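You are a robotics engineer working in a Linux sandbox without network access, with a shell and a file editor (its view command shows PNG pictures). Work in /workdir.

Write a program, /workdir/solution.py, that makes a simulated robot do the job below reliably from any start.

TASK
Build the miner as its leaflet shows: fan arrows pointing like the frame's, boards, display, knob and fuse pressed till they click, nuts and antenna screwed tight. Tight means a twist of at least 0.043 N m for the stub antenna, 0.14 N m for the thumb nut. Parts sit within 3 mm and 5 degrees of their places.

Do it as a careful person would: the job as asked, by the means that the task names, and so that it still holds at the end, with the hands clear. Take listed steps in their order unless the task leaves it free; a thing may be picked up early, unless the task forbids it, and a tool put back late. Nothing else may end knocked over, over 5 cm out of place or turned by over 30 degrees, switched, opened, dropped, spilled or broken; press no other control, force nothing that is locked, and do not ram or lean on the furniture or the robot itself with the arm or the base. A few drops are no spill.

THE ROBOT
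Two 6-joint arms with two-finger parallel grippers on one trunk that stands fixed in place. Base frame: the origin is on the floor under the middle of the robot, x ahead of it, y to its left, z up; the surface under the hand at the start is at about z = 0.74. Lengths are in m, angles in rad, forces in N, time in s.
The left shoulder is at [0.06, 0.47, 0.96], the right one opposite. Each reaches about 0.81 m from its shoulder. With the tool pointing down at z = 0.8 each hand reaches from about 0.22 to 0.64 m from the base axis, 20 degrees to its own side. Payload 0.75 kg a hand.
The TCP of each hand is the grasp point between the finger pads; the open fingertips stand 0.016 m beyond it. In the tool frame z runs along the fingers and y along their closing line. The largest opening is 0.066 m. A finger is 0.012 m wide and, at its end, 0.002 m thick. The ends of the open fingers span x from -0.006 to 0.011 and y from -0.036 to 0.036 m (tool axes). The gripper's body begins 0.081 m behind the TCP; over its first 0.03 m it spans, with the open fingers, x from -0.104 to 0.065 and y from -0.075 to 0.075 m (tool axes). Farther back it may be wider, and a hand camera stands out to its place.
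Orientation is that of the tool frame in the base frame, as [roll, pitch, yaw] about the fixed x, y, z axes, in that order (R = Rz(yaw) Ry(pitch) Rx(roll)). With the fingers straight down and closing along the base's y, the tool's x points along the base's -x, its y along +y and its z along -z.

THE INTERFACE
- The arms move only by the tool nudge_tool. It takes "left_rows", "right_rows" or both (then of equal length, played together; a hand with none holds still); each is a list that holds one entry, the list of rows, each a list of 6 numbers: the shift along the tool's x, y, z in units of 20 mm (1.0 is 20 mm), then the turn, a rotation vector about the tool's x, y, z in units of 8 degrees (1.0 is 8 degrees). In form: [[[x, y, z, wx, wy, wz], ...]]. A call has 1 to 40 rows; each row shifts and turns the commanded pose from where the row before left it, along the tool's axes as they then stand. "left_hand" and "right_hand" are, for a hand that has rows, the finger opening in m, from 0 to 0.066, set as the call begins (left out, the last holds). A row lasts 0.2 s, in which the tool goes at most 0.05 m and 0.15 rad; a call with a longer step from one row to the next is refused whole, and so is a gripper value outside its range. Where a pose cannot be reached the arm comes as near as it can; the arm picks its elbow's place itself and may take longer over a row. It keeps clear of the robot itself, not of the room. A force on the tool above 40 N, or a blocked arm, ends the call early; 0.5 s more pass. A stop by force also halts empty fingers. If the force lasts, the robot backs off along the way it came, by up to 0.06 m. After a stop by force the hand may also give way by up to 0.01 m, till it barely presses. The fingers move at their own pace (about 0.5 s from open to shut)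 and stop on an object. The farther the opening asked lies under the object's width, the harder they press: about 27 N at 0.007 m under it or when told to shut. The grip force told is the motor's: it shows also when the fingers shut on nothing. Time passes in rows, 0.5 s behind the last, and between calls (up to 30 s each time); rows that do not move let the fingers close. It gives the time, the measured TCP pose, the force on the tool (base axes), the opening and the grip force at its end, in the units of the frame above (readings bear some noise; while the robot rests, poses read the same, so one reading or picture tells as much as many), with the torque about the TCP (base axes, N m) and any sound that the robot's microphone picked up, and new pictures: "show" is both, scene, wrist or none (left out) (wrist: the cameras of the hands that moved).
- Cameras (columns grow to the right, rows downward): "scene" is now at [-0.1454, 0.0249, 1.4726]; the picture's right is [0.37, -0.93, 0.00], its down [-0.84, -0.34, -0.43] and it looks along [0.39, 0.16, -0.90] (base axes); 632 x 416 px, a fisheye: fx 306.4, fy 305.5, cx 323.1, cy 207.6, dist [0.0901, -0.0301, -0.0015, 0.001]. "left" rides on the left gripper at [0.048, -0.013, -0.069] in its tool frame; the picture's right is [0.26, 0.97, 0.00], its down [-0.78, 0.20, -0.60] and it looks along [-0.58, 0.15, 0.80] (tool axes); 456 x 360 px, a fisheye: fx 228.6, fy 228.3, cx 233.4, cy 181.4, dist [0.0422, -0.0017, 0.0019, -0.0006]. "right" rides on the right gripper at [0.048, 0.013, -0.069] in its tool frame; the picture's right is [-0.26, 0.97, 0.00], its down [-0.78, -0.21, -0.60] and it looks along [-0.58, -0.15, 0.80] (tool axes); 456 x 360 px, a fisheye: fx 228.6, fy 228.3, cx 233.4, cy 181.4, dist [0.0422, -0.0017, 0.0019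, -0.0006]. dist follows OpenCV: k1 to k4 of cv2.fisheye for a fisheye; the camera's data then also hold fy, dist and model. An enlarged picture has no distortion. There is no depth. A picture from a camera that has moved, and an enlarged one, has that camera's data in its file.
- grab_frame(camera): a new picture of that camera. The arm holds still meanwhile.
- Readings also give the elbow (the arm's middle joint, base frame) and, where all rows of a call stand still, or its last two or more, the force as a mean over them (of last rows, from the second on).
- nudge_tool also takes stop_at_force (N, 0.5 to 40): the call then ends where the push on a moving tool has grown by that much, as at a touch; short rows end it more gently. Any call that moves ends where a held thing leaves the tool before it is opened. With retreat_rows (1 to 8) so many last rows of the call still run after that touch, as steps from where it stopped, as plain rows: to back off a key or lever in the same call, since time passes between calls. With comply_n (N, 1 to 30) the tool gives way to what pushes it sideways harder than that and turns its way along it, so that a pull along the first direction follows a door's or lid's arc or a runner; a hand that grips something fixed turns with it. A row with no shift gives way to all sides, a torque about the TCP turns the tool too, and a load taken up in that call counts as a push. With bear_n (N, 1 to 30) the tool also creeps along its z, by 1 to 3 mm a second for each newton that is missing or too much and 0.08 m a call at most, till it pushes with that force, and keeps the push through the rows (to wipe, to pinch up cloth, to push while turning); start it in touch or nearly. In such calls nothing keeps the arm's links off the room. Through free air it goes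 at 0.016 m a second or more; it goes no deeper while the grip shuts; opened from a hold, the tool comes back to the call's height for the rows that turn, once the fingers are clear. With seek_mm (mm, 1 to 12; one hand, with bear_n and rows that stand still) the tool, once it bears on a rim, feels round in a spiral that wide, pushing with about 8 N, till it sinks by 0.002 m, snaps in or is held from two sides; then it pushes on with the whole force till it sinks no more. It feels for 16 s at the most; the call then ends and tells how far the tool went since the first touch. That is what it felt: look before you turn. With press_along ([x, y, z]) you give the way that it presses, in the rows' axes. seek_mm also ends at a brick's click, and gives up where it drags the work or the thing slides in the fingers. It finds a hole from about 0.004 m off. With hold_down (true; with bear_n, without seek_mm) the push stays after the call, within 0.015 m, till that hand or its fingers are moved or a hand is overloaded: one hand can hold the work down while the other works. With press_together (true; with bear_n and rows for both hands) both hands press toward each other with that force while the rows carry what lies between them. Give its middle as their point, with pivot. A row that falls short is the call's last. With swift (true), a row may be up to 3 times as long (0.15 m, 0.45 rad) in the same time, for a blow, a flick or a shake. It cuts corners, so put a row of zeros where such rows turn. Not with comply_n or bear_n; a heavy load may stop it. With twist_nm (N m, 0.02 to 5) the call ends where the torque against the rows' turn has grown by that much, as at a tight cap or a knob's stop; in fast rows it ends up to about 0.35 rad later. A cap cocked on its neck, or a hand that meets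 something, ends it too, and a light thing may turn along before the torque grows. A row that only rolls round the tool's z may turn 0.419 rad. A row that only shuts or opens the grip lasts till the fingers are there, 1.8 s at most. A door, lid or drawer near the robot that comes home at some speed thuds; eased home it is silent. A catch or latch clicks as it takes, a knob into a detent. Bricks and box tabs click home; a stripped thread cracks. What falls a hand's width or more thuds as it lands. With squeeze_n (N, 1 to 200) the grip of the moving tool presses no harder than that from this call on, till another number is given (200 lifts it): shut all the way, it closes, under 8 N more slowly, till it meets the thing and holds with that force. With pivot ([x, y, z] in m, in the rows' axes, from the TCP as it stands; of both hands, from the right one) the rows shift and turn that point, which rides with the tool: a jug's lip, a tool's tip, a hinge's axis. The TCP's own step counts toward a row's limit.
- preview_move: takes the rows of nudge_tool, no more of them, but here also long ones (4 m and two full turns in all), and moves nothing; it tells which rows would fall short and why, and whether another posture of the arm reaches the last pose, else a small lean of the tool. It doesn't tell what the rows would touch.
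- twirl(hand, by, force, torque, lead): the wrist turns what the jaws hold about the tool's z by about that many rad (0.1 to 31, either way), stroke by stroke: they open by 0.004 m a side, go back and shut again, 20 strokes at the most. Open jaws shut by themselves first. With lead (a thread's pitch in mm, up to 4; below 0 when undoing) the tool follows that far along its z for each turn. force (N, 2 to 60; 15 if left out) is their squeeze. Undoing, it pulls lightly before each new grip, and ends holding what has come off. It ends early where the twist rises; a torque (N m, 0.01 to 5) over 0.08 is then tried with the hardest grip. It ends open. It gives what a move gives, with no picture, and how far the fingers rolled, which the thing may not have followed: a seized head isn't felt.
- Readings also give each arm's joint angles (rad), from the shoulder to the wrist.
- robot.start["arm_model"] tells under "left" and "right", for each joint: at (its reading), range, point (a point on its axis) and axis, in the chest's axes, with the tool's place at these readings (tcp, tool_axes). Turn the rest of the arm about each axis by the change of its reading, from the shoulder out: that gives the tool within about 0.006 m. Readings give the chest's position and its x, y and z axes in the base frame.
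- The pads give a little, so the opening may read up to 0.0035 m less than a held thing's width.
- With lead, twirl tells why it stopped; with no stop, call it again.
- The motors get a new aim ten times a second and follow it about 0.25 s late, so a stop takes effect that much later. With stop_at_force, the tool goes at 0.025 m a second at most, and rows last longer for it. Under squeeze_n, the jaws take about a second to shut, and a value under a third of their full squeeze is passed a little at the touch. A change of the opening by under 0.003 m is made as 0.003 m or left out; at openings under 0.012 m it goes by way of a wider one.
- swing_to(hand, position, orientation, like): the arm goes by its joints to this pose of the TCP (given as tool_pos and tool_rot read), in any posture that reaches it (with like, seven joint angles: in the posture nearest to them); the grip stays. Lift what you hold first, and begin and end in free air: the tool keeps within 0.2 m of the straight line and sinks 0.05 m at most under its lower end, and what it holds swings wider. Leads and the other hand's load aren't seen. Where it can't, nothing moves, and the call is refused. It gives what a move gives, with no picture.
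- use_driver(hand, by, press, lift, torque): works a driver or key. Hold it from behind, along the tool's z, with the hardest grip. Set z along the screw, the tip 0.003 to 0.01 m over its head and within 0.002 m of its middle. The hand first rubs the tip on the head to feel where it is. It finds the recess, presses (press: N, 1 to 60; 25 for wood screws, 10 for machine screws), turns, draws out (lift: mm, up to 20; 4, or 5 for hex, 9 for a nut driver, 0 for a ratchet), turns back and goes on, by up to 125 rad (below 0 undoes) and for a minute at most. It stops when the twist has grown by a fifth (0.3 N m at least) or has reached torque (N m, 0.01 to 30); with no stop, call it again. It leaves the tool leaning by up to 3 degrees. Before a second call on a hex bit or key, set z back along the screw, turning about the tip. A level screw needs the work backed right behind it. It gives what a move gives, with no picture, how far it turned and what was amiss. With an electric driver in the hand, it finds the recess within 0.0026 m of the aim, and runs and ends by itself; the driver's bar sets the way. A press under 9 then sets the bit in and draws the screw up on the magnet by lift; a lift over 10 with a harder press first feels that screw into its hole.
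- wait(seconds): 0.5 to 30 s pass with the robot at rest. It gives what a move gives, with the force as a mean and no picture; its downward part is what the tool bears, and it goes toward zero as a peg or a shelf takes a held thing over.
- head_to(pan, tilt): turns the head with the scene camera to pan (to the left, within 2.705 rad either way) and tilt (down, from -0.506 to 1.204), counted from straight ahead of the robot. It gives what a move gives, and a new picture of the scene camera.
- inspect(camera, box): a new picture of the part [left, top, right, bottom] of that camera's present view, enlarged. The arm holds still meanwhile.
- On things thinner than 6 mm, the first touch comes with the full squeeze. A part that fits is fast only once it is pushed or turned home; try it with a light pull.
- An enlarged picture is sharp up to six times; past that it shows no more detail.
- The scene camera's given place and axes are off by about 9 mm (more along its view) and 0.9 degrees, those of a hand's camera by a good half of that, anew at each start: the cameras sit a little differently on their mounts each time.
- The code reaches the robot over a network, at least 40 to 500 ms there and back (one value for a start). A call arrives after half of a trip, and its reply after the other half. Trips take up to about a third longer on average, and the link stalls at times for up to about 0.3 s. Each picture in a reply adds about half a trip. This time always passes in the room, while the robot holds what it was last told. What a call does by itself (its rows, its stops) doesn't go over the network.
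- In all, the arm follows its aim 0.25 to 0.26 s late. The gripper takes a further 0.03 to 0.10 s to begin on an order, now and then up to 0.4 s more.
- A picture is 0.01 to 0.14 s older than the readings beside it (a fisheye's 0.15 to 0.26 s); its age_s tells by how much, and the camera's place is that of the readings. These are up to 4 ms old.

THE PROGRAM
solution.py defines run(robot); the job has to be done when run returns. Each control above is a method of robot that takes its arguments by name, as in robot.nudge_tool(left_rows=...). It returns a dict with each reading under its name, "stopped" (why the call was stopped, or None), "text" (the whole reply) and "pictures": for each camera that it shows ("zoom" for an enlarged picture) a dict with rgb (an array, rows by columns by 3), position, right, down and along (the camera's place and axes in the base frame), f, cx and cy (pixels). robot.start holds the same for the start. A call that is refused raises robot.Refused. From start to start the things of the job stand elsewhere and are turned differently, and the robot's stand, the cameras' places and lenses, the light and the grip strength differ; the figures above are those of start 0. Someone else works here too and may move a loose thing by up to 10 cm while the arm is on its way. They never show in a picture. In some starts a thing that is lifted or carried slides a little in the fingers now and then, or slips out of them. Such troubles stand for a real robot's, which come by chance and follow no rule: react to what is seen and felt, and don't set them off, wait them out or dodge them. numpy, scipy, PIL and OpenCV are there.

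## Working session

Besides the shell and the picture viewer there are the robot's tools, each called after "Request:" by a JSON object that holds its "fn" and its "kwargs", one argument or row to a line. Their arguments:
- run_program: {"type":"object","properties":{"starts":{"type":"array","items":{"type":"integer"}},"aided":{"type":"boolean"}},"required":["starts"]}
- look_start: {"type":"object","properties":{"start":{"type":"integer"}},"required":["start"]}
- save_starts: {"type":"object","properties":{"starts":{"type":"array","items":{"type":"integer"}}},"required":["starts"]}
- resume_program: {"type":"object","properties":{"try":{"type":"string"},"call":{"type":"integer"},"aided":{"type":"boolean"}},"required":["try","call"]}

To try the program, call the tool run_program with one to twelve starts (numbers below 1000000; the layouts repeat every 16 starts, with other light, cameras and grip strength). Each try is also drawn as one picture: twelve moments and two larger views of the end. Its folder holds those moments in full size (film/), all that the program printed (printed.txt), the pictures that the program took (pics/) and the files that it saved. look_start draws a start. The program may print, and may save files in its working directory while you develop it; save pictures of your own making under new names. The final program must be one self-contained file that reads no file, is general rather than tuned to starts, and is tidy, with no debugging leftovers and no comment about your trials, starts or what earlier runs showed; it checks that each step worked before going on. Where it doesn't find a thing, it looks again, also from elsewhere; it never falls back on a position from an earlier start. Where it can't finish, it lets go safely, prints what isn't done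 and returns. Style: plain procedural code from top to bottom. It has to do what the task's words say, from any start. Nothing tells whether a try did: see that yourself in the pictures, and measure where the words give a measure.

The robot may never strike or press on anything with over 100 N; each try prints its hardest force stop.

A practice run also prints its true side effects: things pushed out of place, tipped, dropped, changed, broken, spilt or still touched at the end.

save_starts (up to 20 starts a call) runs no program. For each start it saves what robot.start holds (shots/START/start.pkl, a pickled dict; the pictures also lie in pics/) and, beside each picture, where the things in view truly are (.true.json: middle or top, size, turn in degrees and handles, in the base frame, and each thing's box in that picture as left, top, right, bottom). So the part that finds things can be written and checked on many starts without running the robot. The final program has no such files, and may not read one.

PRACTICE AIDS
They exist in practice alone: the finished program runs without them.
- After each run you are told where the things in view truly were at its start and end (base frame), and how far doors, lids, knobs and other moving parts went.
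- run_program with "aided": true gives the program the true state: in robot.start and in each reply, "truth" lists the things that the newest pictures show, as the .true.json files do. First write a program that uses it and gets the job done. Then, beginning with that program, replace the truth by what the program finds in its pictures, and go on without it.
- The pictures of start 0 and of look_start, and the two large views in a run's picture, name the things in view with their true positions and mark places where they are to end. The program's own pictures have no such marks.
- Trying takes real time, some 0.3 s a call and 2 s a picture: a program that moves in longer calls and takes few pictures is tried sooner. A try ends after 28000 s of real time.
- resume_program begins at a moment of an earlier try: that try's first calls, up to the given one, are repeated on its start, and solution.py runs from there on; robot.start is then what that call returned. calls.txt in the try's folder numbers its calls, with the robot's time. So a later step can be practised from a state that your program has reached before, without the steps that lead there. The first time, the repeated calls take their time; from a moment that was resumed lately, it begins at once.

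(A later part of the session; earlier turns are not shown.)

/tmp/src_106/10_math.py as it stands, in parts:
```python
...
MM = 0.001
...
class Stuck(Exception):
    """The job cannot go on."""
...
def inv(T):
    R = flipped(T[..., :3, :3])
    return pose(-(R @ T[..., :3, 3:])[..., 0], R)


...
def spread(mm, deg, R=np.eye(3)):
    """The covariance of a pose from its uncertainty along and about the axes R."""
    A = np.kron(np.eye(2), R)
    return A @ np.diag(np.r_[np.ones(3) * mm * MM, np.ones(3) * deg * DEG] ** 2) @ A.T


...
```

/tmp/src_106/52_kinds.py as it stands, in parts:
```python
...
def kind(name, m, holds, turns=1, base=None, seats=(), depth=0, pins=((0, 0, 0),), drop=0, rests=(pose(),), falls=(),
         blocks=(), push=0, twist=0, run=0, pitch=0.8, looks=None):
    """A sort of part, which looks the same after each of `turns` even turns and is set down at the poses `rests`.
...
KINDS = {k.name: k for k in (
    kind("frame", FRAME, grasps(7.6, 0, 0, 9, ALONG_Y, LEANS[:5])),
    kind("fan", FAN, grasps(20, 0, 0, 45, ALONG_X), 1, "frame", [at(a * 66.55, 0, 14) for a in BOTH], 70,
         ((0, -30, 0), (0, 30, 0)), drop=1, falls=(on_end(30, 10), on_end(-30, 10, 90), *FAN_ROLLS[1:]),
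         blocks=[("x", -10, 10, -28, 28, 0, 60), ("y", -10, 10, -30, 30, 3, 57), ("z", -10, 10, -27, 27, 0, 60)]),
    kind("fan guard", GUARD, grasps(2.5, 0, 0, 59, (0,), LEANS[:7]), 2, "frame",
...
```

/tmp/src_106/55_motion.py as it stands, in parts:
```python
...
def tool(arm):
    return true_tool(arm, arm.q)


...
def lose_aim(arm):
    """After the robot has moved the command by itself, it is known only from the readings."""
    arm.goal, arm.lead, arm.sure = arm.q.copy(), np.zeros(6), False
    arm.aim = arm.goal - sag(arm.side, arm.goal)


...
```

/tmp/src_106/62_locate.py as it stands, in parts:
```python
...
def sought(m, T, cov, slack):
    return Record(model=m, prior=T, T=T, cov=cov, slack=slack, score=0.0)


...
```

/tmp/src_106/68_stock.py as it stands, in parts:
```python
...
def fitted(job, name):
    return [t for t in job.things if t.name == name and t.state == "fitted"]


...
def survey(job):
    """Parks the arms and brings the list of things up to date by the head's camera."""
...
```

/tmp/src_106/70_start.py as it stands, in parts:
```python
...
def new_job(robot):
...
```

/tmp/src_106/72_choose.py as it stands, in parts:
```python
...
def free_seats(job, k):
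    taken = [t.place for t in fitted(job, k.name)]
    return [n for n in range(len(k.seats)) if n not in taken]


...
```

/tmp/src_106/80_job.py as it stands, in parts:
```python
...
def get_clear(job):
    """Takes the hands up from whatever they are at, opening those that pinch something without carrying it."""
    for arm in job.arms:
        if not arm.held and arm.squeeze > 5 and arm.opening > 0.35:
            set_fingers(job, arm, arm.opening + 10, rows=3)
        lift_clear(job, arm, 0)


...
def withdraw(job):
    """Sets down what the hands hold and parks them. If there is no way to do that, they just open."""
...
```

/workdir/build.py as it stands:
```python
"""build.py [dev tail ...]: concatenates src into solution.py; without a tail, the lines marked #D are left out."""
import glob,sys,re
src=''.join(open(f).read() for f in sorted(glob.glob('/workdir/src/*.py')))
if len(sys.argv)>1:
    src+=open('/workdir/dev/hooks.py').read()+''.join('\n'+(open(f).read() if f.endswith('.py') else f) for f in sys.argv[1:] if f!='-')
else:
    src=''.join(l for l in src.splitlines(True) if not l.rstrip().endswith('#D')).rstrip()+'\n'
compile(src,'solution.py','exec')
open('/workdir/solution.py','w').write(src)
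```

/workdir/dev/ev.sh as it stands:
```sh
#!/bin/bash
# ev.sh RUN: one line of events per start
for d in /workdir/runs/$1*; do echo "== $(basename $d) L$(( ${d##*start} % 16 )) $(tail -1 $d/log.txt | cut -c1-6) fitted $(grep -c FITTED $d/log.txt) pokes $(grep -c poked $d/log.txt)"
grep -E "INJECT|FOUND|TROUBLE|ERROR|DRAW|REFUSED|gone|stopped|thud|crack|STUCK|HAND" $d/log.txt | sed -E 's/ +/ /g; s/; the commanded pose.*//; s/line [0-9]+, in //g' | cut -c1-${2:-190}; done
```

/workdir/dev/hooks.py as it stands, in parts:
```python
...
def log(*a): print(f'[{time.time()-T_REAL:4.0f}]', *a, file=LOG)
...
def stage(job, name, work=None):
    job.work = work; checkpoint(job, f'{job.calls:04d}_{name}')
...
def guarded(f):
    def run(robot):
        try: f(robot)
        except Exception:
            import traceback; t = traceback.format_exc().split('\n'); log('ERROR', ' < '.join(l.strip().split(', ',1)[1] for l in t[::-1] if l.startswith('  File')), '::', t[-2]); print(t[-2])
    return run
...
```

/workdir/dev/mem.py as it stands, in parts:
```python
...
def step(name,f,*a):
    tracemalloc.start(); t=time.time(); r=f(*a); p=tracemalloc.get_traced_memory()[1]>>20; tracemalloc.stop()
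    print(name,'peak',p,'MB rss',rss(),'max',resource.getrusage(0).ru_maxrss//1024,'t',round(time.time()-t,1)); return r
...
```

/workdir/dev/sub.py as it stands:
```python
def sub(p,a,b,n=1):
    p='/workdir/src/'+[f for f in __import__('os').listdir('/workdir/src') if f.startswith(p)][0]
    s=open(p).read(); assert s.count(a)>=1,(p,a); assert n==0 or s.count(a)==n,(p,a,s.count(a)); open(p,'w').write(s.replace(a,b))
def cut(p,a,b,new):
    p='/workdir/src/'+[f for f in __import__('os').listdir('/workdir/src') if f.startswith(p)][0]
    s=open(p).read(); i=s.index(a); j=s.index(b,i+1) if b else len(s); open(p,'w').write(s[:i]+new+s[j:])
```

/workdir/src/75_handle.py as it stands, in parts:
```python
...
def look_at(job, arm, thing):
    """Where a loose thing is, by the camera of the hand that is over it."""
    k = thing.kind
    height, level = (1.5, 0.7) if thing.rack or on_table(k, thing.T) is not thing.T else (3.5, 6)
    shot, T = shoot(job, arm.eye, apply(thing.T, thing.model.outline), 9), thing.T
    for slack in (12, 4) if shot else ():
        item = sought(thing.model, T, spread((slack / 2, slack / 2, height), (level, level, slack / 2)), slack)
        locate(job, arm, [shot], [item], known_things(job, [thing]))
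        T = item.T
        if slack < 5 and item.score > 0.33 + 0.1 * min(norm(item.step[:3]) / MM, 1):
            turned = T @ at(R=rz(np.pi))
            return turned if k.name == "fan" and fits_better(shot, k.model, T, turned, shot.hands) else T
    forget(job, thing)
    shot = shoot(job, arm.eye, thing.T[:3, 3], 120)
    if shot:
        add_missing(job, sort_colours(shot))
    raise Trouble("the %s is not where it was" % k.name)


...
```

```bash
cd /workdir && python3 - <<'E'
exec(open('dev/sub.py').read())
sub('75','item = sought(thing.model, T, spread((slack / 2, slack / 2, height), (level, level, slack / 2)), slack)','item = sought(shape, T, spread((slack / 2, slack / 2, height), (level, level, slack / 2)), slack)')
sub('75','''    k = thing.kind
    height, level = (1.5''','''    k, shape = thing.kind, thing.kind.looks if thing.tumbled else thing.model
    height, level = (1.5''')
E
cat > dev/t_inj5.py <<'E'

START = int(os.getcwd().split('start')[-1])
INJ = Record(rng=np.random.default_rng(START + 1000 * int(os.getcwd().split('/')[-1][:3])), arm=None, done=[])
NAMES = ['fan', 'hash board', 'bus bar'] if START in (19, 22) else ['deck', 'thumb nut', 'control board', 'display', 'knob', 'antenna', 'fuse']
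ODDS = {'frame': 0, 'fan': 0.7, 'hash board': 0, 'bus bar': 0.7, 'deck': 0.4, 'thumb nut': 0.5}
def screw(job, work): work.arm.held = None
_play, _shut_on = play, shut_on
def shut_on(job, arm, k, g, T, way):
    _shut_on(job, arm, k, g, T, way); INJ.arm = None
    if k.name in NAMES and k.name not in INJ.done and INJ.rng.uniform() < ODDS.get(k.name, 0.6):
        INJ.count, INJ.arm = int(INJ.rng.integers(6, 26)), arm
def play(job, arm, aims, rest=1, opening=None, **options):
    if arm is INJ.arm and arm.held and len(aims):
        if len(aims) > INJ.count + 1:
            n, INJ.arm = INJ.count, None; INJ.done.append(arm.held.name)
            _play(job, arm, aims[:n + 1], rest=0)
            _play(job, arm, aims[n + 1:n + 2], rest=2, opening=arm.width + 6)
            log('INJECT', arm.held.name, (tool(arm) @ arm.grip)[:3, 3].round(3).tolist(), 'in frame', [((inv(f.T) @ tool(arm) @ arm.grip)[:3, 3] / MM).round() for f in fitted(job, 'frame')])
            reply = _play(job, arm, [], rest=4, opening=0); lose_aim(arm)
            return reply
        INJ.count = max(INJ.count - len(aims), 0)
    return _play(job, arm, aims, rest, opening, **options)

def persevere(job, step, *arguments):
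    for attempt in range(6):
        try:
            if attempt:
                get_clear(job); survey(job)
            if time.time() - T_REAL > 1250: raise Stuck('time')
            return step(job, *arguments)
        except Trouble as trouble:
            job.trouble = str(trouble); log('TROUBLE', trouble); stage(job, 'trouble')
    raise Stuck(job.trouble)

def run(robot):
    job = new_job(robot)
    persevere(job, get_ready)
    persevere(job, set_up_frame)
    for k in list(KINDS.values())[1:]:
        try:
            if fitted(job, k.base) and k.name in NAMES: persevere(job, fit_all, k)
        except (Stuck, robot.Refused) as reason:
            log('STUCK', k.name, reason); withdraw(job); job.lost = []
    withdraw(job)
    print(INJ.done, 'undone', ["%s (%d)" % (k.name, len(free_seats(job, k))) for k in KINDS.values() if free_seats(job, k) and k.name in NAMES])
run = guarded(run)
E
python3 build.py dev/t_inj5.py
```

```text
(no output)
```

Request:
{"fn": "run_program", "kwargs": {
  "starts": [16,18,21,24,27,29,19,22],
  "aided": true
}}

```text
start 16: the program ran to its end; ended at 1501 s after 703 calls; force stops 0; side effects: none; picture: runs/107_start16/film.png
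truly, at the start (base frame, m): miner frame middle [0.415, 0.1, 0.786], turned -90.0 degrees; case fan middle [0.554, 0.406, 0.77], turned -65.0 degrees; case fan middle [0.279, 0.442, 0.77], turned -6.0 degrees; fan guard middle [0.402, 0.287, 0.78], turned -96.0 degrees; fan guard middle [0.43, 0.285, 0.78], turned -96.0 degrees; copper bus bar middle [0.508, -0.003, 0.744], turned 111.0 degrees; copper bus bar middle [0.516, 0.052, 0.744], turned -116.0 degrees; side panel middle [0.457, 0.282, 0.784], turned -96.0 degrees; side panel middle [0.485, 0.279, 0.784], turned -96.0 degrees; top deck middle [0.47, -0.131, 0.766], turned -95.0 degrees; hash board middle [0.213, 0.251, 0.78], turned -103.0 degrees; hash board middle [0.248, 0.243, 0.78], turned -103.0 degrees; hash board middle [0.283, 0.235, 0.78], turned -103.0 degrees; thumb nut middle [0.458, -0.375, 0.746], turned -81.0 degrees; thumb nut middle [0.565, -0.134, 0.746], turned 134.0 degrees; control board middle [0.36, -0.132, 0.748], turned 22.0 degrees
truly, at the end (base frame, m): miner frame middle [0.281, 0.041, 0.786], turned 91.0 degrees; case fan middle [0.554, 0.406, 0.77], turned -65.0 degrees; case fan middle [0.279, 0.442, 0.77], turned -6.0 degrees; fan guard middle [0.402, 0.287, 0.78], turned -96.0 degrees; fan guard middle [0.43, 0.285, 0.78], turned -96.0 degrees; copper bus bar middle [0.508, -0.003, 0.744], turned 111.0 degrees; copper bus bar middle [0.516, 0.052, 0.744], turned -116.0 degrees; side panel middle [0.457, 0.282, 0.784], turned -96.0 degrees; side panel middle [0.485, 0.279, 0.784], turned -96.0 degrees; top deck middle [0.281, 0.042, 0.838], turned 91.0 degrees; hash board middle [0.22, 0.251, 0.78], turned -103.0 degrees; hash board middle [0.256, 0.243, 0.78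], turned -103.0 degrees; hash board middle [0.291, 0.235, 0.78], turned -103.0 degrees; thumb nut middle [0.242, 0.11, 0.838], turned 157.0 degrees; thumb nut middle [0.321, -0.028, 0.838], turned 83.0 degrees; control board middle [0.297, 0.036, 0.842], turned 91.0 degrees
['knob', 'deck', 'thumb nut', 'display', 'fuse'] undone []

start 18: the program ran to its end; ended at 1121 s after 544 calls; force stops 0; side effects: mn hash0 is still touched; picture: runs/107_start18/film.png
truly, at the start (base frame, m): miner frame middle [0.406, -0.043, 0.786], turned -93.0 degrees; case fan middle [0.476, 0.355, 0.77], turned -148.0 degrees; case fan middle [0.592, 0.243, 0.77], turned 85.0 degrees; fan guard middle [0.377, 0.181, 0.78], turned -77.0 degrees; fan guard middle [0.404, 0.187, 0.78], turned -77.0 degrees; copper bus bar middle [0.293, -0.101, 0.744], turned 2.0 degrees; copper bus bar middle [0.305, -0.517, 0.744], turned -58.0 degrees; side panel middle [0.432, 0.193, 0.784], turned -77.0 degrees; side panel middle [0.459, 0.199, 0.784], turned -77.0 degrees; top deck middle [0.536, -0.345, 0.761], turned 19.0 degrees; hash board middle [0.223, 0.143, 0.78], turned -77.0 degrees; hash board middle [0.258, 0.151, 0.78], turned -77.0 degrees; hash board middle [0.293, 0.159, 0.78], turned -77.0 degrees; thumb nut middle [0.387, -0.235, 0.746], turned 87.0 degrees; thumb nut middle [0.494, 0.003, 0.746], turned -164.0 degrees; control board middle [0.362, -0.253, 0.757], turned -178.0 degrees
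truly, at the end (base frame, m): miner frame middle [0.388, 0.177, 0.832], turned -179.0 degrees; case fan middle [0.544, 0.323, 0.75], turned 179.0 degrees; case fan middle [0.642, 0.191, 0.752], turned 87.0 degrees; fan guard middle [0.341, 0.206, 0.78], turned -165.0 degrees; fan guard middle [0.348, 0.176, 0.78], turned -165.0 degrees; copper bus bar middle [0.293, -0.101, 0.744], turned 2.0 degrees; copper bus bar middle [0.305, -0.517, 0.744], turned -58.0 degrees; side panel middle [0.355, 0.151, 0.784], turned -165.0 degrees; side panel middle [0.362, 0.124, 0.784], turned -165.0 degrees; top deck middle [0.396, 0.108, 0.824], turned 150.0 degrees; hash board middle [0.183, 0.146, 0.78], turned -89.0 degrees; hash board middle [0.216, 0.147, 0.78], turned -89.0 degrees; hash board middle [0.252, 0.149, 0.78], turned -89.0 degrees; thumb nut middle [0.323, 0.112, 0.856], turned 46.0 degrees; thumb nut middle [0.54, 0.147, 0.75], turned 5.0 degrees; control board middle [0.466, -0.272, 0.756], turned 142.0 degrees
['thumb nut', 'control board'] undone ['thumb nut (1)', 'control board (1)', 'display (1)', 'knob (1)', 'antenna (1)', 'fuse (1)']

start 21: the program ran to its end; ended at 1504 s after 708 calls; force stops 0; side effects: none; picture: runs/107_start21/film.png
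truly, at the start (base frame, m): miner frame middle [0.491, -0.066, 0.786], turned -83.0 degrees; case fan middle [0.326, 0.345, 0.77], turned 48.0 degrees; case fan middle [0.672, 0.205, 0.77], turned 98.0 degrees; fan guard middle [0.486, 0.195, 0.78], turned -92.0 degrees; fan guard middle [0.514, 0.194, 0.78], turned -92.0 degrees; copper bus bar middle [0.727, -0.369, 0.744], turned -134.0 degrees; copper bus bar middle [0.612, -0.078, 0.744], turned 17.0 degrees; side panel middle [0.542, 0.193, 0.784], turned -92.0 degrees; side panel middle [0.57, 0.192, 0.784], turned -92.0 degrees; top deck middle [0.486, -0.228, 0.763], turned 7.0 degrees; hash board middle [0.312, 0.201, 0.78], turned -120.0 degrees; hash board middle [0.343, 0.183, 0.78], turned -120.0 degrees; hash board middle [0.374, 0.165, 0.78], turned -120.0 degrees; thumb nut middle [0.601, 0.014, 0.746], turned -155.0 degrees; thumb nut middle [0.649, -0.38, 0.746], turned 143.0 degrees; control board middle [0.255, -0.426, 0.758], turned 151.0 degrees
truly, at the end (base frame, m): miner frame middle [0.28, 0.0, 0.786], turned 75.0 degrees; case fan middle [0.326, 0.345, 0.77], turned 48.0 degrees; case fan middle [0.672, 0.205, 0.77], turned 98.0 degrees; fan guard middle [0.486, 0.195, 0.78], turned -92.0 degrees; fan guard middle [0.514, 0.194, 0.78], turned -92.0 degrees; copper bus bar middle [0.727, -0.369, 0.744], turned -134.0 degrees; copper bus bar middle [0.612, -0.078, 0.744], turned 17.0 degrees; side panel middle [0.542, 0.193, 0.784], turned -92.0 degrees; side panel middle [0.57, 0.192, 0.784], turned -92.0 degrees; top deck middle [0.28, 0.0, 0.838], turned 75.0 degrees; hash board middle [0.312, 0.201, 0.78], turned -120.0 degrees; hash board middle [0.343, 0.183, 0.78], turned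 -120.0 degrees; hash board middle [0.374, 0.165, 0.78], turned -120.0 degrees; thumb nut middle [0.262, 0.078, 0.838], turned 135.0 degrees; thumb nut middle [0.299, -0.077, 0.838], turned -7.0 degrees; control board middle [0.294, -0.01, 0.842], turned 74.0 degrees
['deck', 'thumb nut', 'control board', 'display', 'knob', 'antenna'] undone []

start 24: the program ran to its end; ended at 1687 s after 676 calls; force stops 0; side effects: none; picture: runs/107_start24/film.png
truly, at the start (base frame, m): miner frame middle [0.415, 0.0, 0.786], turned -90.0 degrees; case fan middle [0.374, 0.339, 0.77], turned -18.0 degrees; case fan middle [0.672, 0.359, 0.77], turned -86.0 degrees; fan guard middle [0.462, 0.257, 0.78], turned -81.0 degrees; fan guard middle [0.489, 0.261, 0.78], turned -81.0 degrees; copper bus bar middle [0.314, -0.068, 0.744], turned 87.0 degrees; copper bus bar middle [0.372, -0.22, 0.744], turned -52.0 degrees; side panel middle [0.517, 0.266, 0.784], turned -81.0 degrees; side panel middle [0.545, 0.27, 0.784], turned -81.0 degrees; top deck middle [0.694, -0.261, 0.761], turned 29.0 degrees; hash board middle [0.259, 0.162, 0.78], turned -89.0 degrees; hash board middle [0.295, 0.162, 0.78], turned -89.0 degrees; hash board middle [0.331, 0.163, 0.78], turned -89.0 degrees; thumb nut middle [0.499, 0.094, 0.746], turned 157.0 degrees; control board middle [0.511, -0.023, 0.748], turned -13.0 degrees; speed knob middle [0.47, -0.346, 0.747], turned -30.0 degrees
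truly, at the end (base frame, m): miner frame middle [0.301, 0.019, 0.786], turned 0.0 degrees; case fan middle [0.374, 0.339, 0.77], turned -18.0 degrees; case fan middle [0.672, 0.359, 0.77], turned -86.0 degrees; fan guard middle [0.462, 0.257, 0.78], turned -81.0 degrees; fan guard middle [0.489, 0.261, 0.78], turned -81.0 degrees; copper bus bar middle [0.314, -0.068, 0.744], turned 87.0 degrees; copper bus bar middle [0.372, -0.22, 0.744], turned -52.0 degrees; side panel middle [0.517, 0.266, 0.784], turned -81.0 degrees; side panel middle [0.545, 0.27, 0.784], turned -81.0 degrees; top deck middle [0.301, 0.018, 0.838], turned 0.0 degrees; hash board middle [0.259, 0.162, 0.78], turned -89.0 degrees; hash board middle [0.295, 0.162, 0.78], turned -89.0 degrees; hash board middle [0.331, 0.163, 0.78], turned -89.0 degrees; thumb nut middle [0.371, 0.057, 0.838], turned 152.0 degrees; thumb nut middle [0.231, -0.019, 0.838], turned -164.0 degrees; control board middle [0.294, 0.002, 0.842], turned 0.0 degrees
['deck', 'thumb nut', 'control board', 'knob', 'antenna'] undone ['antenna (1)', 'fuse (1)']

start 27: the program ran to its end; ended at 1403 s after 552 calls; force stops 0; side effects: none; picture: runs/107_start27/film.png
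truly, at the start (base frame, m): miner frame middle [0.415, -0.05, 0.786], turned -90.0 degrees; case fan middle [0.381, 0.318, 0.77], turned 86.0 degrees; case fan middle [0.668, 0.258, 0.77], turned 77.0 degrees; fan guard middle [0.453, 0.163, 0.78], turned -114.0 degrees; fan guard middle [0.478, 0.152, 0.78], turned -114.0 degrees; copper bus bar middle [0.41, -0.292, 0.744], turned 93.0 degrees; copper bus bar middle [0.276, -0.155, 0.744], turned 26.0 degrees; side panel middle [0.504, 0.14, 0.784], turned -114.0 degrees; side panel middle [0.529, 0.129, 0.784], turned -114.0 degrees; top deck middle [0.525, -0.048, 0.754], turned -90.0 degrees; hash board middle [0.233, 0.142, 0.78], turned -77.0 degrees; hash board middle [0.268, 0.15, 0.78], turned -77.0 degrees; hash board middle [0.303, 0.158, 0.78], turned -77.0 degrees; thumb nut middle [0.553, -0.165, 0.746], turned -52.0 degrees; thumb nut middle [0.296, -0.077, 0.746], turned 12.0 degrees; control board middle [0.516, -0.34, 0.758], turned -144.0 degrees
truly, at the end (base frame, m): miner frame middle [0.3, -0.019, 0.786], turned -15.0 degrees; case fan middle [0.381, 0.318, 0.77], turned 86.0 degrees; case fan middle [0.668, 0.258, 0.77], turned 77.0 degrees; fan guard middle [0.453, 0.163, 0.78], turned -114.0 degrees; fan guard middle [0.478, 0.152, 0.78], turned -114.0 degrees; copper bus bar middle [0.41, -0.292, 0.744], turned 93.0 degrees; copper bus bar middle [0.276, -0.155, 0.744], turned 26.0 degrees; side panel middle [0.504, 0.14, 0.784], turned -114.0 degrees; side panel middle [0.529, 0.129, 0.784], turned -114.0 degrees; top deck middle [0.3, -0.019, 0.838], turned -15.0 degrees; hash board middle [0.233, 0.142, 0.78], turned -77.0 degrees; hash board middle [0.268, 0.15, 0.78],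 turned -77.0 degrees; hash board middle [0.303, 0.158, 0.78], turned -77.0 degrees; thumb nut middle [0.223, -0.037, 0.838], turned 162.0 degrees; control board middle [0.29, -0.032, 0.842], turned -15.0 degrees; display module middle [0.28, -0.03, 0.843], turned -16.0 degrees
['control board', 'knob', 'fuse'] undone []

start 29: the program ran to its end; ended at 1288 s after 485 calls; force stops 0; side effects: none; picture: runs/107_start29/film.png
truly, at the start (base frame, m): miner frame middle [0.434, -0.042, 0.786], turned 58.0 degrees; case fan middle [0.401, 0.441, 0.77], turned 115.0 degrees; case fan middle [0.502, 0.396, 0.77], turned -36.0 degrees; fan guard middle [0.454, 0.252, 0.78], turned -111.0 degrees; fan guard middle [0.48, 0.242, 0.78], turned -111.0 degrees; copper bus bar middle [0.352, -0.236, 0.744], turned 157.0 degrees; copper bus bar middle [0.452, -0.298, 0.744], turned 16.0 degrees; side panel middle [0.506, 0.232, 0.784], turned -111.0 degrees; side panel middle [0.532, 0.222, 0.784], turned -111.0 degrees; top deck middle [0.472, -0.53, 0.754], turned -6.0 degrees; hash board middle [0.278, 0.167, 0.78], turned -117.0 degrees; hash board middle [0.31, 0.151, 0.78], turned -117.0 degrees; hash board middle [0.342, 0.135, 0.78], turned -117.0 degrees; thumb nut middle [0.607, 0.029, 0.746], turned 90.0 degrees; thumb nut middle [0.511, -0.395, 0.746], turned -81.0 degrees; control board middle [0.271, -0.283, 0.751], turned 159.0 degrees
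truly, at the end (base frame, m): miner frame middle [0.308, 0.002, 0.786], turned 179.0 degrees; case fan middle [0.401, 0.441, 0.77], turned 115.0 degrees; case fan middle [0.502, 0.396, 0.77], turned -36.0 degrees; fan guard middle [0.454, 0.252, 0.78], turned -111.0 degrees; fan guard middle [0.48, 0.242, 0.78], turned -111.0 degrees; copper bus bar middle [0.352, -0.236, 0.744], turned 157.0 degrees; copper bus bar middle [0.452, -0.298, 0.744], turned 16.0 degrees; side panel middle [0.506, 0.232, 0.784], turned -111.0 degrees; side panel middle [0.532, 0.222, 0.784], turned -111.0 degrees; top deck middle [0.307, 0.002, 0.838], turned 179.0 degrees; hash board middle [0.278, 0.167, 0.78], turned -117.0 degrees; hash board middle [0.31, 0.151, 0.78], turned -117.0 degrees; hash board middle [0.342, 0.135, 0.78], turned -117.0 degrees; thumb nut middle [0.237, -0.035, 0.838], turned -96.0 degrees; control board middle [0.313, 0.018, 0.842], turned 179.0 degrees; display module middle [0.265, 0.077, 0.746], turned -8.0 degrees
['deck', 'thumb nut', 'display'] undone ['display (1)', 'knob (1)', 'antenna (1)', 'fuse (1)']

start 19: the program ran to its end; ended at 840 s after 456 calls; force stops 0; side effects: none; picture: runs/107_start19/film.png
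truly, at the start (base frame, m): miner frame middle [0.426, 0.095, 0.786], turned 28.0 degrees; case fan middle [0.433, 0.546, 0.77], turned -71.0 degrees; case fan middle [0.563, 0.434, 0.77], turned -16.0 degrees; fan guard middle [0.434, 0.285, 0.78], turned -79.0 degrees; fan guard middle [0.462, 0.29, 0.78], turned -79.0 degrees; copper bus bar middle [0.567, -0.178, 0.744], turned -53.0 degrees; side panel middle [0.489, 0.295, 0.784], turned -79.0 degrees; side panel middle [0.517, 0.301, 0.784], turned -79.0 degrees; top deck middle [0.372, -0.371, 0.763], turned -168.0 degrees; hash board middle [0.202, 0.307, 0.78], turned -96.0 degrees; hash board middle [0.238, 0.303, 0.78], turned -96.0 degrees; hash board middle [0.274, 0.3, 0.78], turned -96.0 degrees; thumb nut middle [0.492, -0.023, 0.746], turned -169.0 degrees; control board middle [0.437, -0.131, 0.75], turned -67.0 degrees; display module middle [0.63, -0.198, 0.744], turned 19.0 degrees; speed knob middle [0.34, -0.043, 0.747], turned -88.0 degrees
truly, at the end (base frame, m): miner frame middle [0.297, 0.038, 0.786], turned 15.0 degrees; case fan middle [0.232, 0.02, 0.784], turned 15.0 degrees; case fan middle [0.362, 0.055, 0.784], turned 15.0 degrees; fan guard middle [0.434, 0.285, 0.78], turned -79.0 degrees; fan guard middle [0.462, 0.29, 0.78], turned -79.0 degrees; copper bus bar middle [0.269, 0.03, 0.819], turned 15.0 degrees; copper bus bar middle [0.326, 0.046, 0.819], turned 15.0 degrees; side panel middle [0.489, 0.295, 0.784], turned -79.0 degrees; side panel middle [0.517, 0.301, 0.784], turned -79.0 degrees; top deck middle [0.573, -0.394, 0.754], turned 90.0 degrees; hash board middle [0.304, 0.013, 0.786], turned 15.0 degrees; hash board middle [0.292, 0.055, 0.786], turned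 15.0 degrees; hash board middle [0.298, 0.034, 0.786], turned 15.0 degrees; thumb nut middle [0.492, -0.023, 0.746], turned -169.0 degrees; thumb nut middle [0.418, -0.336, 0.746], turned 69.0 degrees; control board middle [0.437, -0.131, 0.75], turned -67.0 degrees
['bus bar'] undone []

start 22: the program ran to its end; ended at 919 s after 454 calls; force stops 0; side effects: none; picture: runs/107_start22/film.png
truly, at the start (base frame, m): miner frame middle [0.421, 0.12, 0.786], turned 52.0 degrees; case fan middle [0.361, 0.546, 0.77], turned -33.0 degrees; case fan middle [0.28, 0.375, 0.77], turned 102.0 degrees; fan guard middle [0.418, 0.367, 0.78], turned -88.0 degrees; fan guard middle [0.446, 0.368, 0.78], turned -88.0 degrees; copper bus bar middle [0.282, 0.074, 0.744], turned -117.0 degrees; copper bus bar middle [0.535, -0.236, 0.744], turned -162.0 degrees; side panel middle [0.473, 0.369, 0.784], turned -88.0 degrees; side panel middle [0.501, 0.37, 0.784], turned -88.0 degrees; top deck middle [0.391, -0.12, 0.766], turned 87.0 degrees; hash board middle [0.212, 0.229, 0.78], turned -96.0 degrees; hash board middle [0.247, 0.226, 0.78], turned -96.0 degrees; hash board middle [0.283, 0.222, 0.78], turned -96.0 degrees; thumb nut middle [0.384, -0.338, 0.746], turned -147.0 degrees; thumb nut middle [0.497, -0.343, 0.746], turned 92.0 degrees; control board middle [0.553, -0.304, 0.748], turned 71.0 degrees
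truly, at the end (base frame, m): miner frame middle [0.264, 0.003, 0.786], turned 90.0 degrees; case fan middle [0.264, 0.069, 0.784], turned 90.0 degrees; case fan middle [0.265, -0.064, 0.784], turned 90.0 degrees; fan guard middle [0.418, 0.367, 0.78], turned -88.0 degrees; fan guard middle [0.446, 0.368, 0.78], turned -88.0 degrees; copper bus bar middle [0.265, -0.028, 0.819], turned -90.0 degrees; copper bus bar middle [0.264, 0.032, 0.819], turned -90.0 degrees; side panel middle [0.473, 0.369, 0.784], turned -88.0 degrees; side panel middle [0.501, 0.37, 0.784], turned -88.0 degrees; top deck middle [0.391, -0.12, 0.766], turned 87.0 degrees; hash board middle [0.246, 0.002, 0.786], turned 90.0 degrees; hash board middle [0.29, 0.003, 0.786], turned 90.0 degrees; hash board middle [0.268, 0.003, 0.786], turned 90.0 degrees; thumb nut middle [0.384, -0.338, 0.746], turned -147.0 degrees; thumb nut middle [0.497, -0.343, 0.746], turned 92.0 degrees; control board middle [0.553, -0.304, 0.748], turned 71.0 degrees
['fan', 'bus bar'] undone []
```

```bash
cd /workdir; dev/ev.sh 107 160 | grep -v "call \|HAND at"
```

```text
== 107_start16 L0 [1210] fitted 8 pokes 8
[ 214] DRAW board rack [13.16 0. 0. ] [56. 57.18 56. 58. 55.58]
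[ 253] INJECT knob [0.33, 0.068, 0.841] in frame []
[ 253] TROUBLE the knob has slipped from the left hand
[ 286] FOUND knob [329. 69. 747.] up [0. 0. 1.] snapped True False 0.98
[ 399] INJECT deck [0.474, -0.121, 0.836] in frame [array([-163., -193., 96.])]
[ 399] TROUBLE the deck has slipped from the right hand
[ 460] FOUND deck [ 473. -123. 766.] up [-0. 0. 1.] snapped False False 1.62
[ 500] INJECT thumb nut [0.454, -0.367, 0.78] in frame [array([-409., -171., 40.])]
[ 500] TROUBLE the thumb nut has slipped from the right hand
[ 511] gone thumb nut 0.0
[ 542] FOUND thumb nut [ 539. -183. 746.] up [0. 0. 1.] snapped True False 1.54
[ 644] TROUBLE the control board has slipped from the right hand
[ 711] FOUND control board [ 351. -129. 749.] up [0. 0. 1.] snapped True False 1.84
[ 764] INJECT display [0.582, -0.26, 0.818] in frame [array([-307., -297., 78.])]
[ 764] TROUBLE the display has slipped from the right hand
[ 834] FOUND display [ 655. -317. 744.] up [0. 0.36 0.93] snapped True False 0.88
[ 838] TROUBLE there is no free way for the right arm
[ 932] FOUND display [ 654. -316. 744.] up [0. 0.36 0.93] snapped True False 1.04
[1076] INJECT fuse [0.253, -0.139, 0.848] in frame [array([-182., 28., 108.])]
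[1077] TROUBLE the fuse has slipped from the right hand
[1123] FOUND fuse [ 257. -142. 743.] up [-0.07 0.99 0.14] snapped False False 1.61
== 107_start18 L2 [1305] fitted 2 pokes 13
[ 367] INJECT thumb nut [0.497, -0.004, 0.775] in frame [array([185., -71., 35.])]
[ 367] TROUBLE the thumb nut has slipped from the right hand
[ 414] FOUND thumb nut [526. -7. 746.] up [ 0. 0. -1.] snapped True False 1.21
[ 512] INJECT control board [0.479, -0.282, 0.779] in frame [array([ 102., -335., 39.])]
[ 512] TROUBLE the control board has slipped from the right hand
[ 579] FOUND control board [ 463. -278. 757.] up [ 0.09 -0.1 0.99] snapped False False 1.39
[ 706] TROUBLE the thumb nut does not go in
[ 745] TROUBLE something is in the way of the left arm
[ 780] TROUBLE the thumb nut has slipped from the left hand
[ 801] gone fan 0.14859033172897082
[ 801] gone fan 0.133733454707926
[ 911] FOUND thumb nut [270. 87. 750.] up [0.91 0. 0.41] snapped False False 0.21
[1213] TROUBLE no hand can take the thumb nut to its place
[1213] STUCK thumb nut no hand can take the thumb nut to its place
[1243] TROUBLE the fingers missed the control board
[1295] FOUND control board [ 469. -274. 757.] up [ 0.1 -0.13 0.99] snapped False False 1.37
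[1296] STUCK control board time
[1304] STUCK antenna time
[1305] STUCK fuse time
== 107_start19 L3 [ 608] fitted 7 pokes 7
[ 220] DRAW board rack [21.17 0. 0. ] [84. 85.18 84. 86.76 85.58]
[ 486] INJECT bus bar [0.569, -0.174, 0.787] in frame [array([ 206., -279., 47.])]
[ 486] TROUBLE the bus bar has slipped from the right hand
[ 533] FOUND bus bar [ 566. -169. 744.] up [0. 0. 1.] snapped True False 1.25
== 107_start21 L5 [1142] fitted 8 pokes 9
[ 311] INJECT deck [0.483, -0.23, 0.821] in frame [array([-168., -252., 81.])]
[ 311] TROUBLE the deck has slipped from the right hand
[ 392] FOUND deck [ 485. -223. 762.] up [ 0. -0.16 0.99] snapped False False 2.02
[ 507] INJECT thumb nut [0.601, 0.012, 0.787] in frame [array([ 98., -303., 47.])]
[ 508] TROUBLE the thumb nut has slipped from the left hand
[ 551] FOUND thumb nut [600. 10. 746.] up [0. 0. 1.] snapped True False 1.55
[ 603] INJECT control board [0.272, -0.415, 0.82] in frame [array([-401., -95., 80.])]
[ 603] TROUBLE the control board has slipped from the right hand
[ 643] FOUND control board [ 308. -448. 751.] up [ 0.04 -0.03 1. ] snapped False False 1.9
[ 689] INJECT display [0.336, -0.061, 0.892] in frame [array([-41., -68., 152.])]
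[ 690] TROUBLE the display has slipped from the right hand
[ 772] FOUND display [ 389. -105. 744.] up [0. 0.36 0.93] snapped True False 0.99
[ 826] INJECT knob [0.443, -0.366, 0.843] in frame [array([-310., -251., 103.])]
[ 826] TROUBLE the knob has slipped from the right hand
[ 873] FOUND knob [ 431. -402. 747.] up [0. 0. 1.] snapped True False 0.74
[ 912] INJECT antenna [0.457, -0.384, 0.815] in frame [array([-322., -270., 75.])]
[ 912] TROUBLE the antenna has slipped from the right hand
[ 982] TROUBLE a antenna is not to be found
[1009] FOUND antenna [ 458. -388. 768.] up [0. 0. 1.] snapped True False 0.33
== 107_start22 L6 [ 711] fitted 7 pokes 7
[ 225] DRAW board rack [14.01 0. 0. ] [65.99 66. 61.17 60. 58.76]
[ 260] TROUBLE the bus bar is not where it was
[ 353] INJECT fan [0.358, 0.542, 0.792] in frame [array([543., -96., 52.])]
[ 353] TROUBLE the fan has slipped from the left hand
[ 430] FOUND fan [357. 541. 770.] up [0. 0. 1.] snapped True False 1.16
[ 633] INJECT bus bar [0.303, 0.079, 0.859] in frame [array([ 78., -43., 119.])]
[ 633] TROUBLE the bus bar has slipped from the left hand
[ 669] FOUND bus bar [351. 79. 744.] up [0. 0. 1.] snapped True False 0.91
== 107_start24 L8 [1319] fitted 6 pokes 6
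[ 319] TROUBLE the deck has slipped from the right hand
[ 392] FOUND deck [ 661. -206. 754.] up [0. 0. 1.] snapped True False 1.29
[ 410] INJECT deck [0.669, -0.199, 0.935] in frame [array([ 368., -222., 195.])]
[ 411] TROUBLE the deck has slipped from the right hand
[ 473] FOUND deck [ 663. -200. 754.] up [0. 0. 1.] snapped True False 1.17
[ 551] INJECT thumb nut [0.434, 0.069, 0.82] in frame [array([132., 46., 80.])]
[ 552] TROUBLE the thumb nut has slipped from the left hand
[ 586] FOUND thumb nut [461. 80. 746.] up [0. 0. 1.] snapped True False 1.46
[ 628] TROUBLE the control board is not where it was
[ 649] INJECT control board [0.295, 0.003, 0.894] in frame [array([ -6., -19., 154.])]
[ 649] TROUBLE the control board has slipped from the left hand
[ 754] FOUND control board [309. -0. 844.] up [0.25 0.03 0.97] snapped False False 1.21
[ 847] INJECT knob [0.472, -0.294, 0.789] in frame [array([ 170., -317., 49.])]
[ 847] TROUBLE the knob has slipped from the right hand
[ 893] FOUND knob [ 491. -303. 748.] up [1. 0. 0.] snapped True False 0.35
[ 980] INJECT antenna [0.276, 0.021, 0.89] in frame [array([-26., 0., 150.])]
[ 980] TROUBLE the antenna has slipped from the right hand
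[1083] TROUBLE a antenna is not to be found
[1178] TROUBLE a antenna is not to be found
[1267] TROUBLE a antenna is not to be found
[1316] STUCK antenna time
[1319] STUCK fuse time
== 107_start27 L11 [ 936] fitted 8 pokes 9
[ 245] TROUBLE the thumb nut is not where it was
[ 478] INJECT control board [0.417, -0.151, 0.861] in frame [array([150., -91., 121.])]
[ 479] TROUBLE the control board has slipped from the right hand
[ 549] FOUND control board [ 430. -167. 749.] up [0. 0. 1.] snapped True False 2.03
[ 633] INJECT knob [0.477, -0.455, 0.781] in frame [array([ 291., -369., 41.])]
[ 634] TROUBLE the knob has slipped from the right hand
[ 673] FOUND knob [ 476. -456. 747.] up [0. 0. 1.] snapped True False 0.66
[ 822] INJECT fuse [0.256, -0.207, 0.816] in frame [array([ 10., -190., 76.])]
[ 822] TROUBLE the fuse has slipped from the right hand
[ 881] FOUND fuse [ 241. -216. 742.] up [0. 1. 0.] snapped True False 1.72
== 107_start29 L13 [1270] fitted 4 pokes 5
[ 303] TROUBLE the deck has slipped from the right hand
[ 368] FOUND deck [ 461. -530. 754.] up [0. 0. 1.] snapped True False 1.89
[ 383] INJECT deck [0.477, -0.492, 0.82] in frame [array([-181., 492., 80.])]
[ 383] TROUBLE the deck has slipped from the right hand
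[ 457] FOUND deck [ 474. -502. 754.] up [0. 0. 1.] snapped True False 1.71
[ 566] INJECT thumb nut [0.45, 0.057, 0.814] in frame [array([-149., -57., 74.])]
[ 566] TROUBLE the thumb nut has slipped from the left hand
[ 597] FOUND thumb nut [449. 57. 746.] up [0. 0. 1.] snapped True False 0.87
[ 671] INJECT display [0.332, 0.006, 0.899] in frame [array([-33., -6., 159.])]
[ 671] TROUBLE the display has slipped from the right hand
[ 809] FOUND display [258. 76. 746.] up [ 0. 0. -1.] snapped True False 0.25
[ 826] TROUBLE no hand can take the display to its place
[1099] TROUBLE a display is not to be found
[1182] FOUND display [258. 76. 746.] up [ 0. 0. -1.] snapped True False 0.57
[1199] TROUBLE no hand can take the display to its place
[1255] FOUND display [258. 76. 746.] up [ 0.01 0.08 -1. ] snapped False False 0.57
[1263] STUCK display time
[1269] STUCK knob time
[1270] STUCK antenna time
[1270] STUCK fuse time
```

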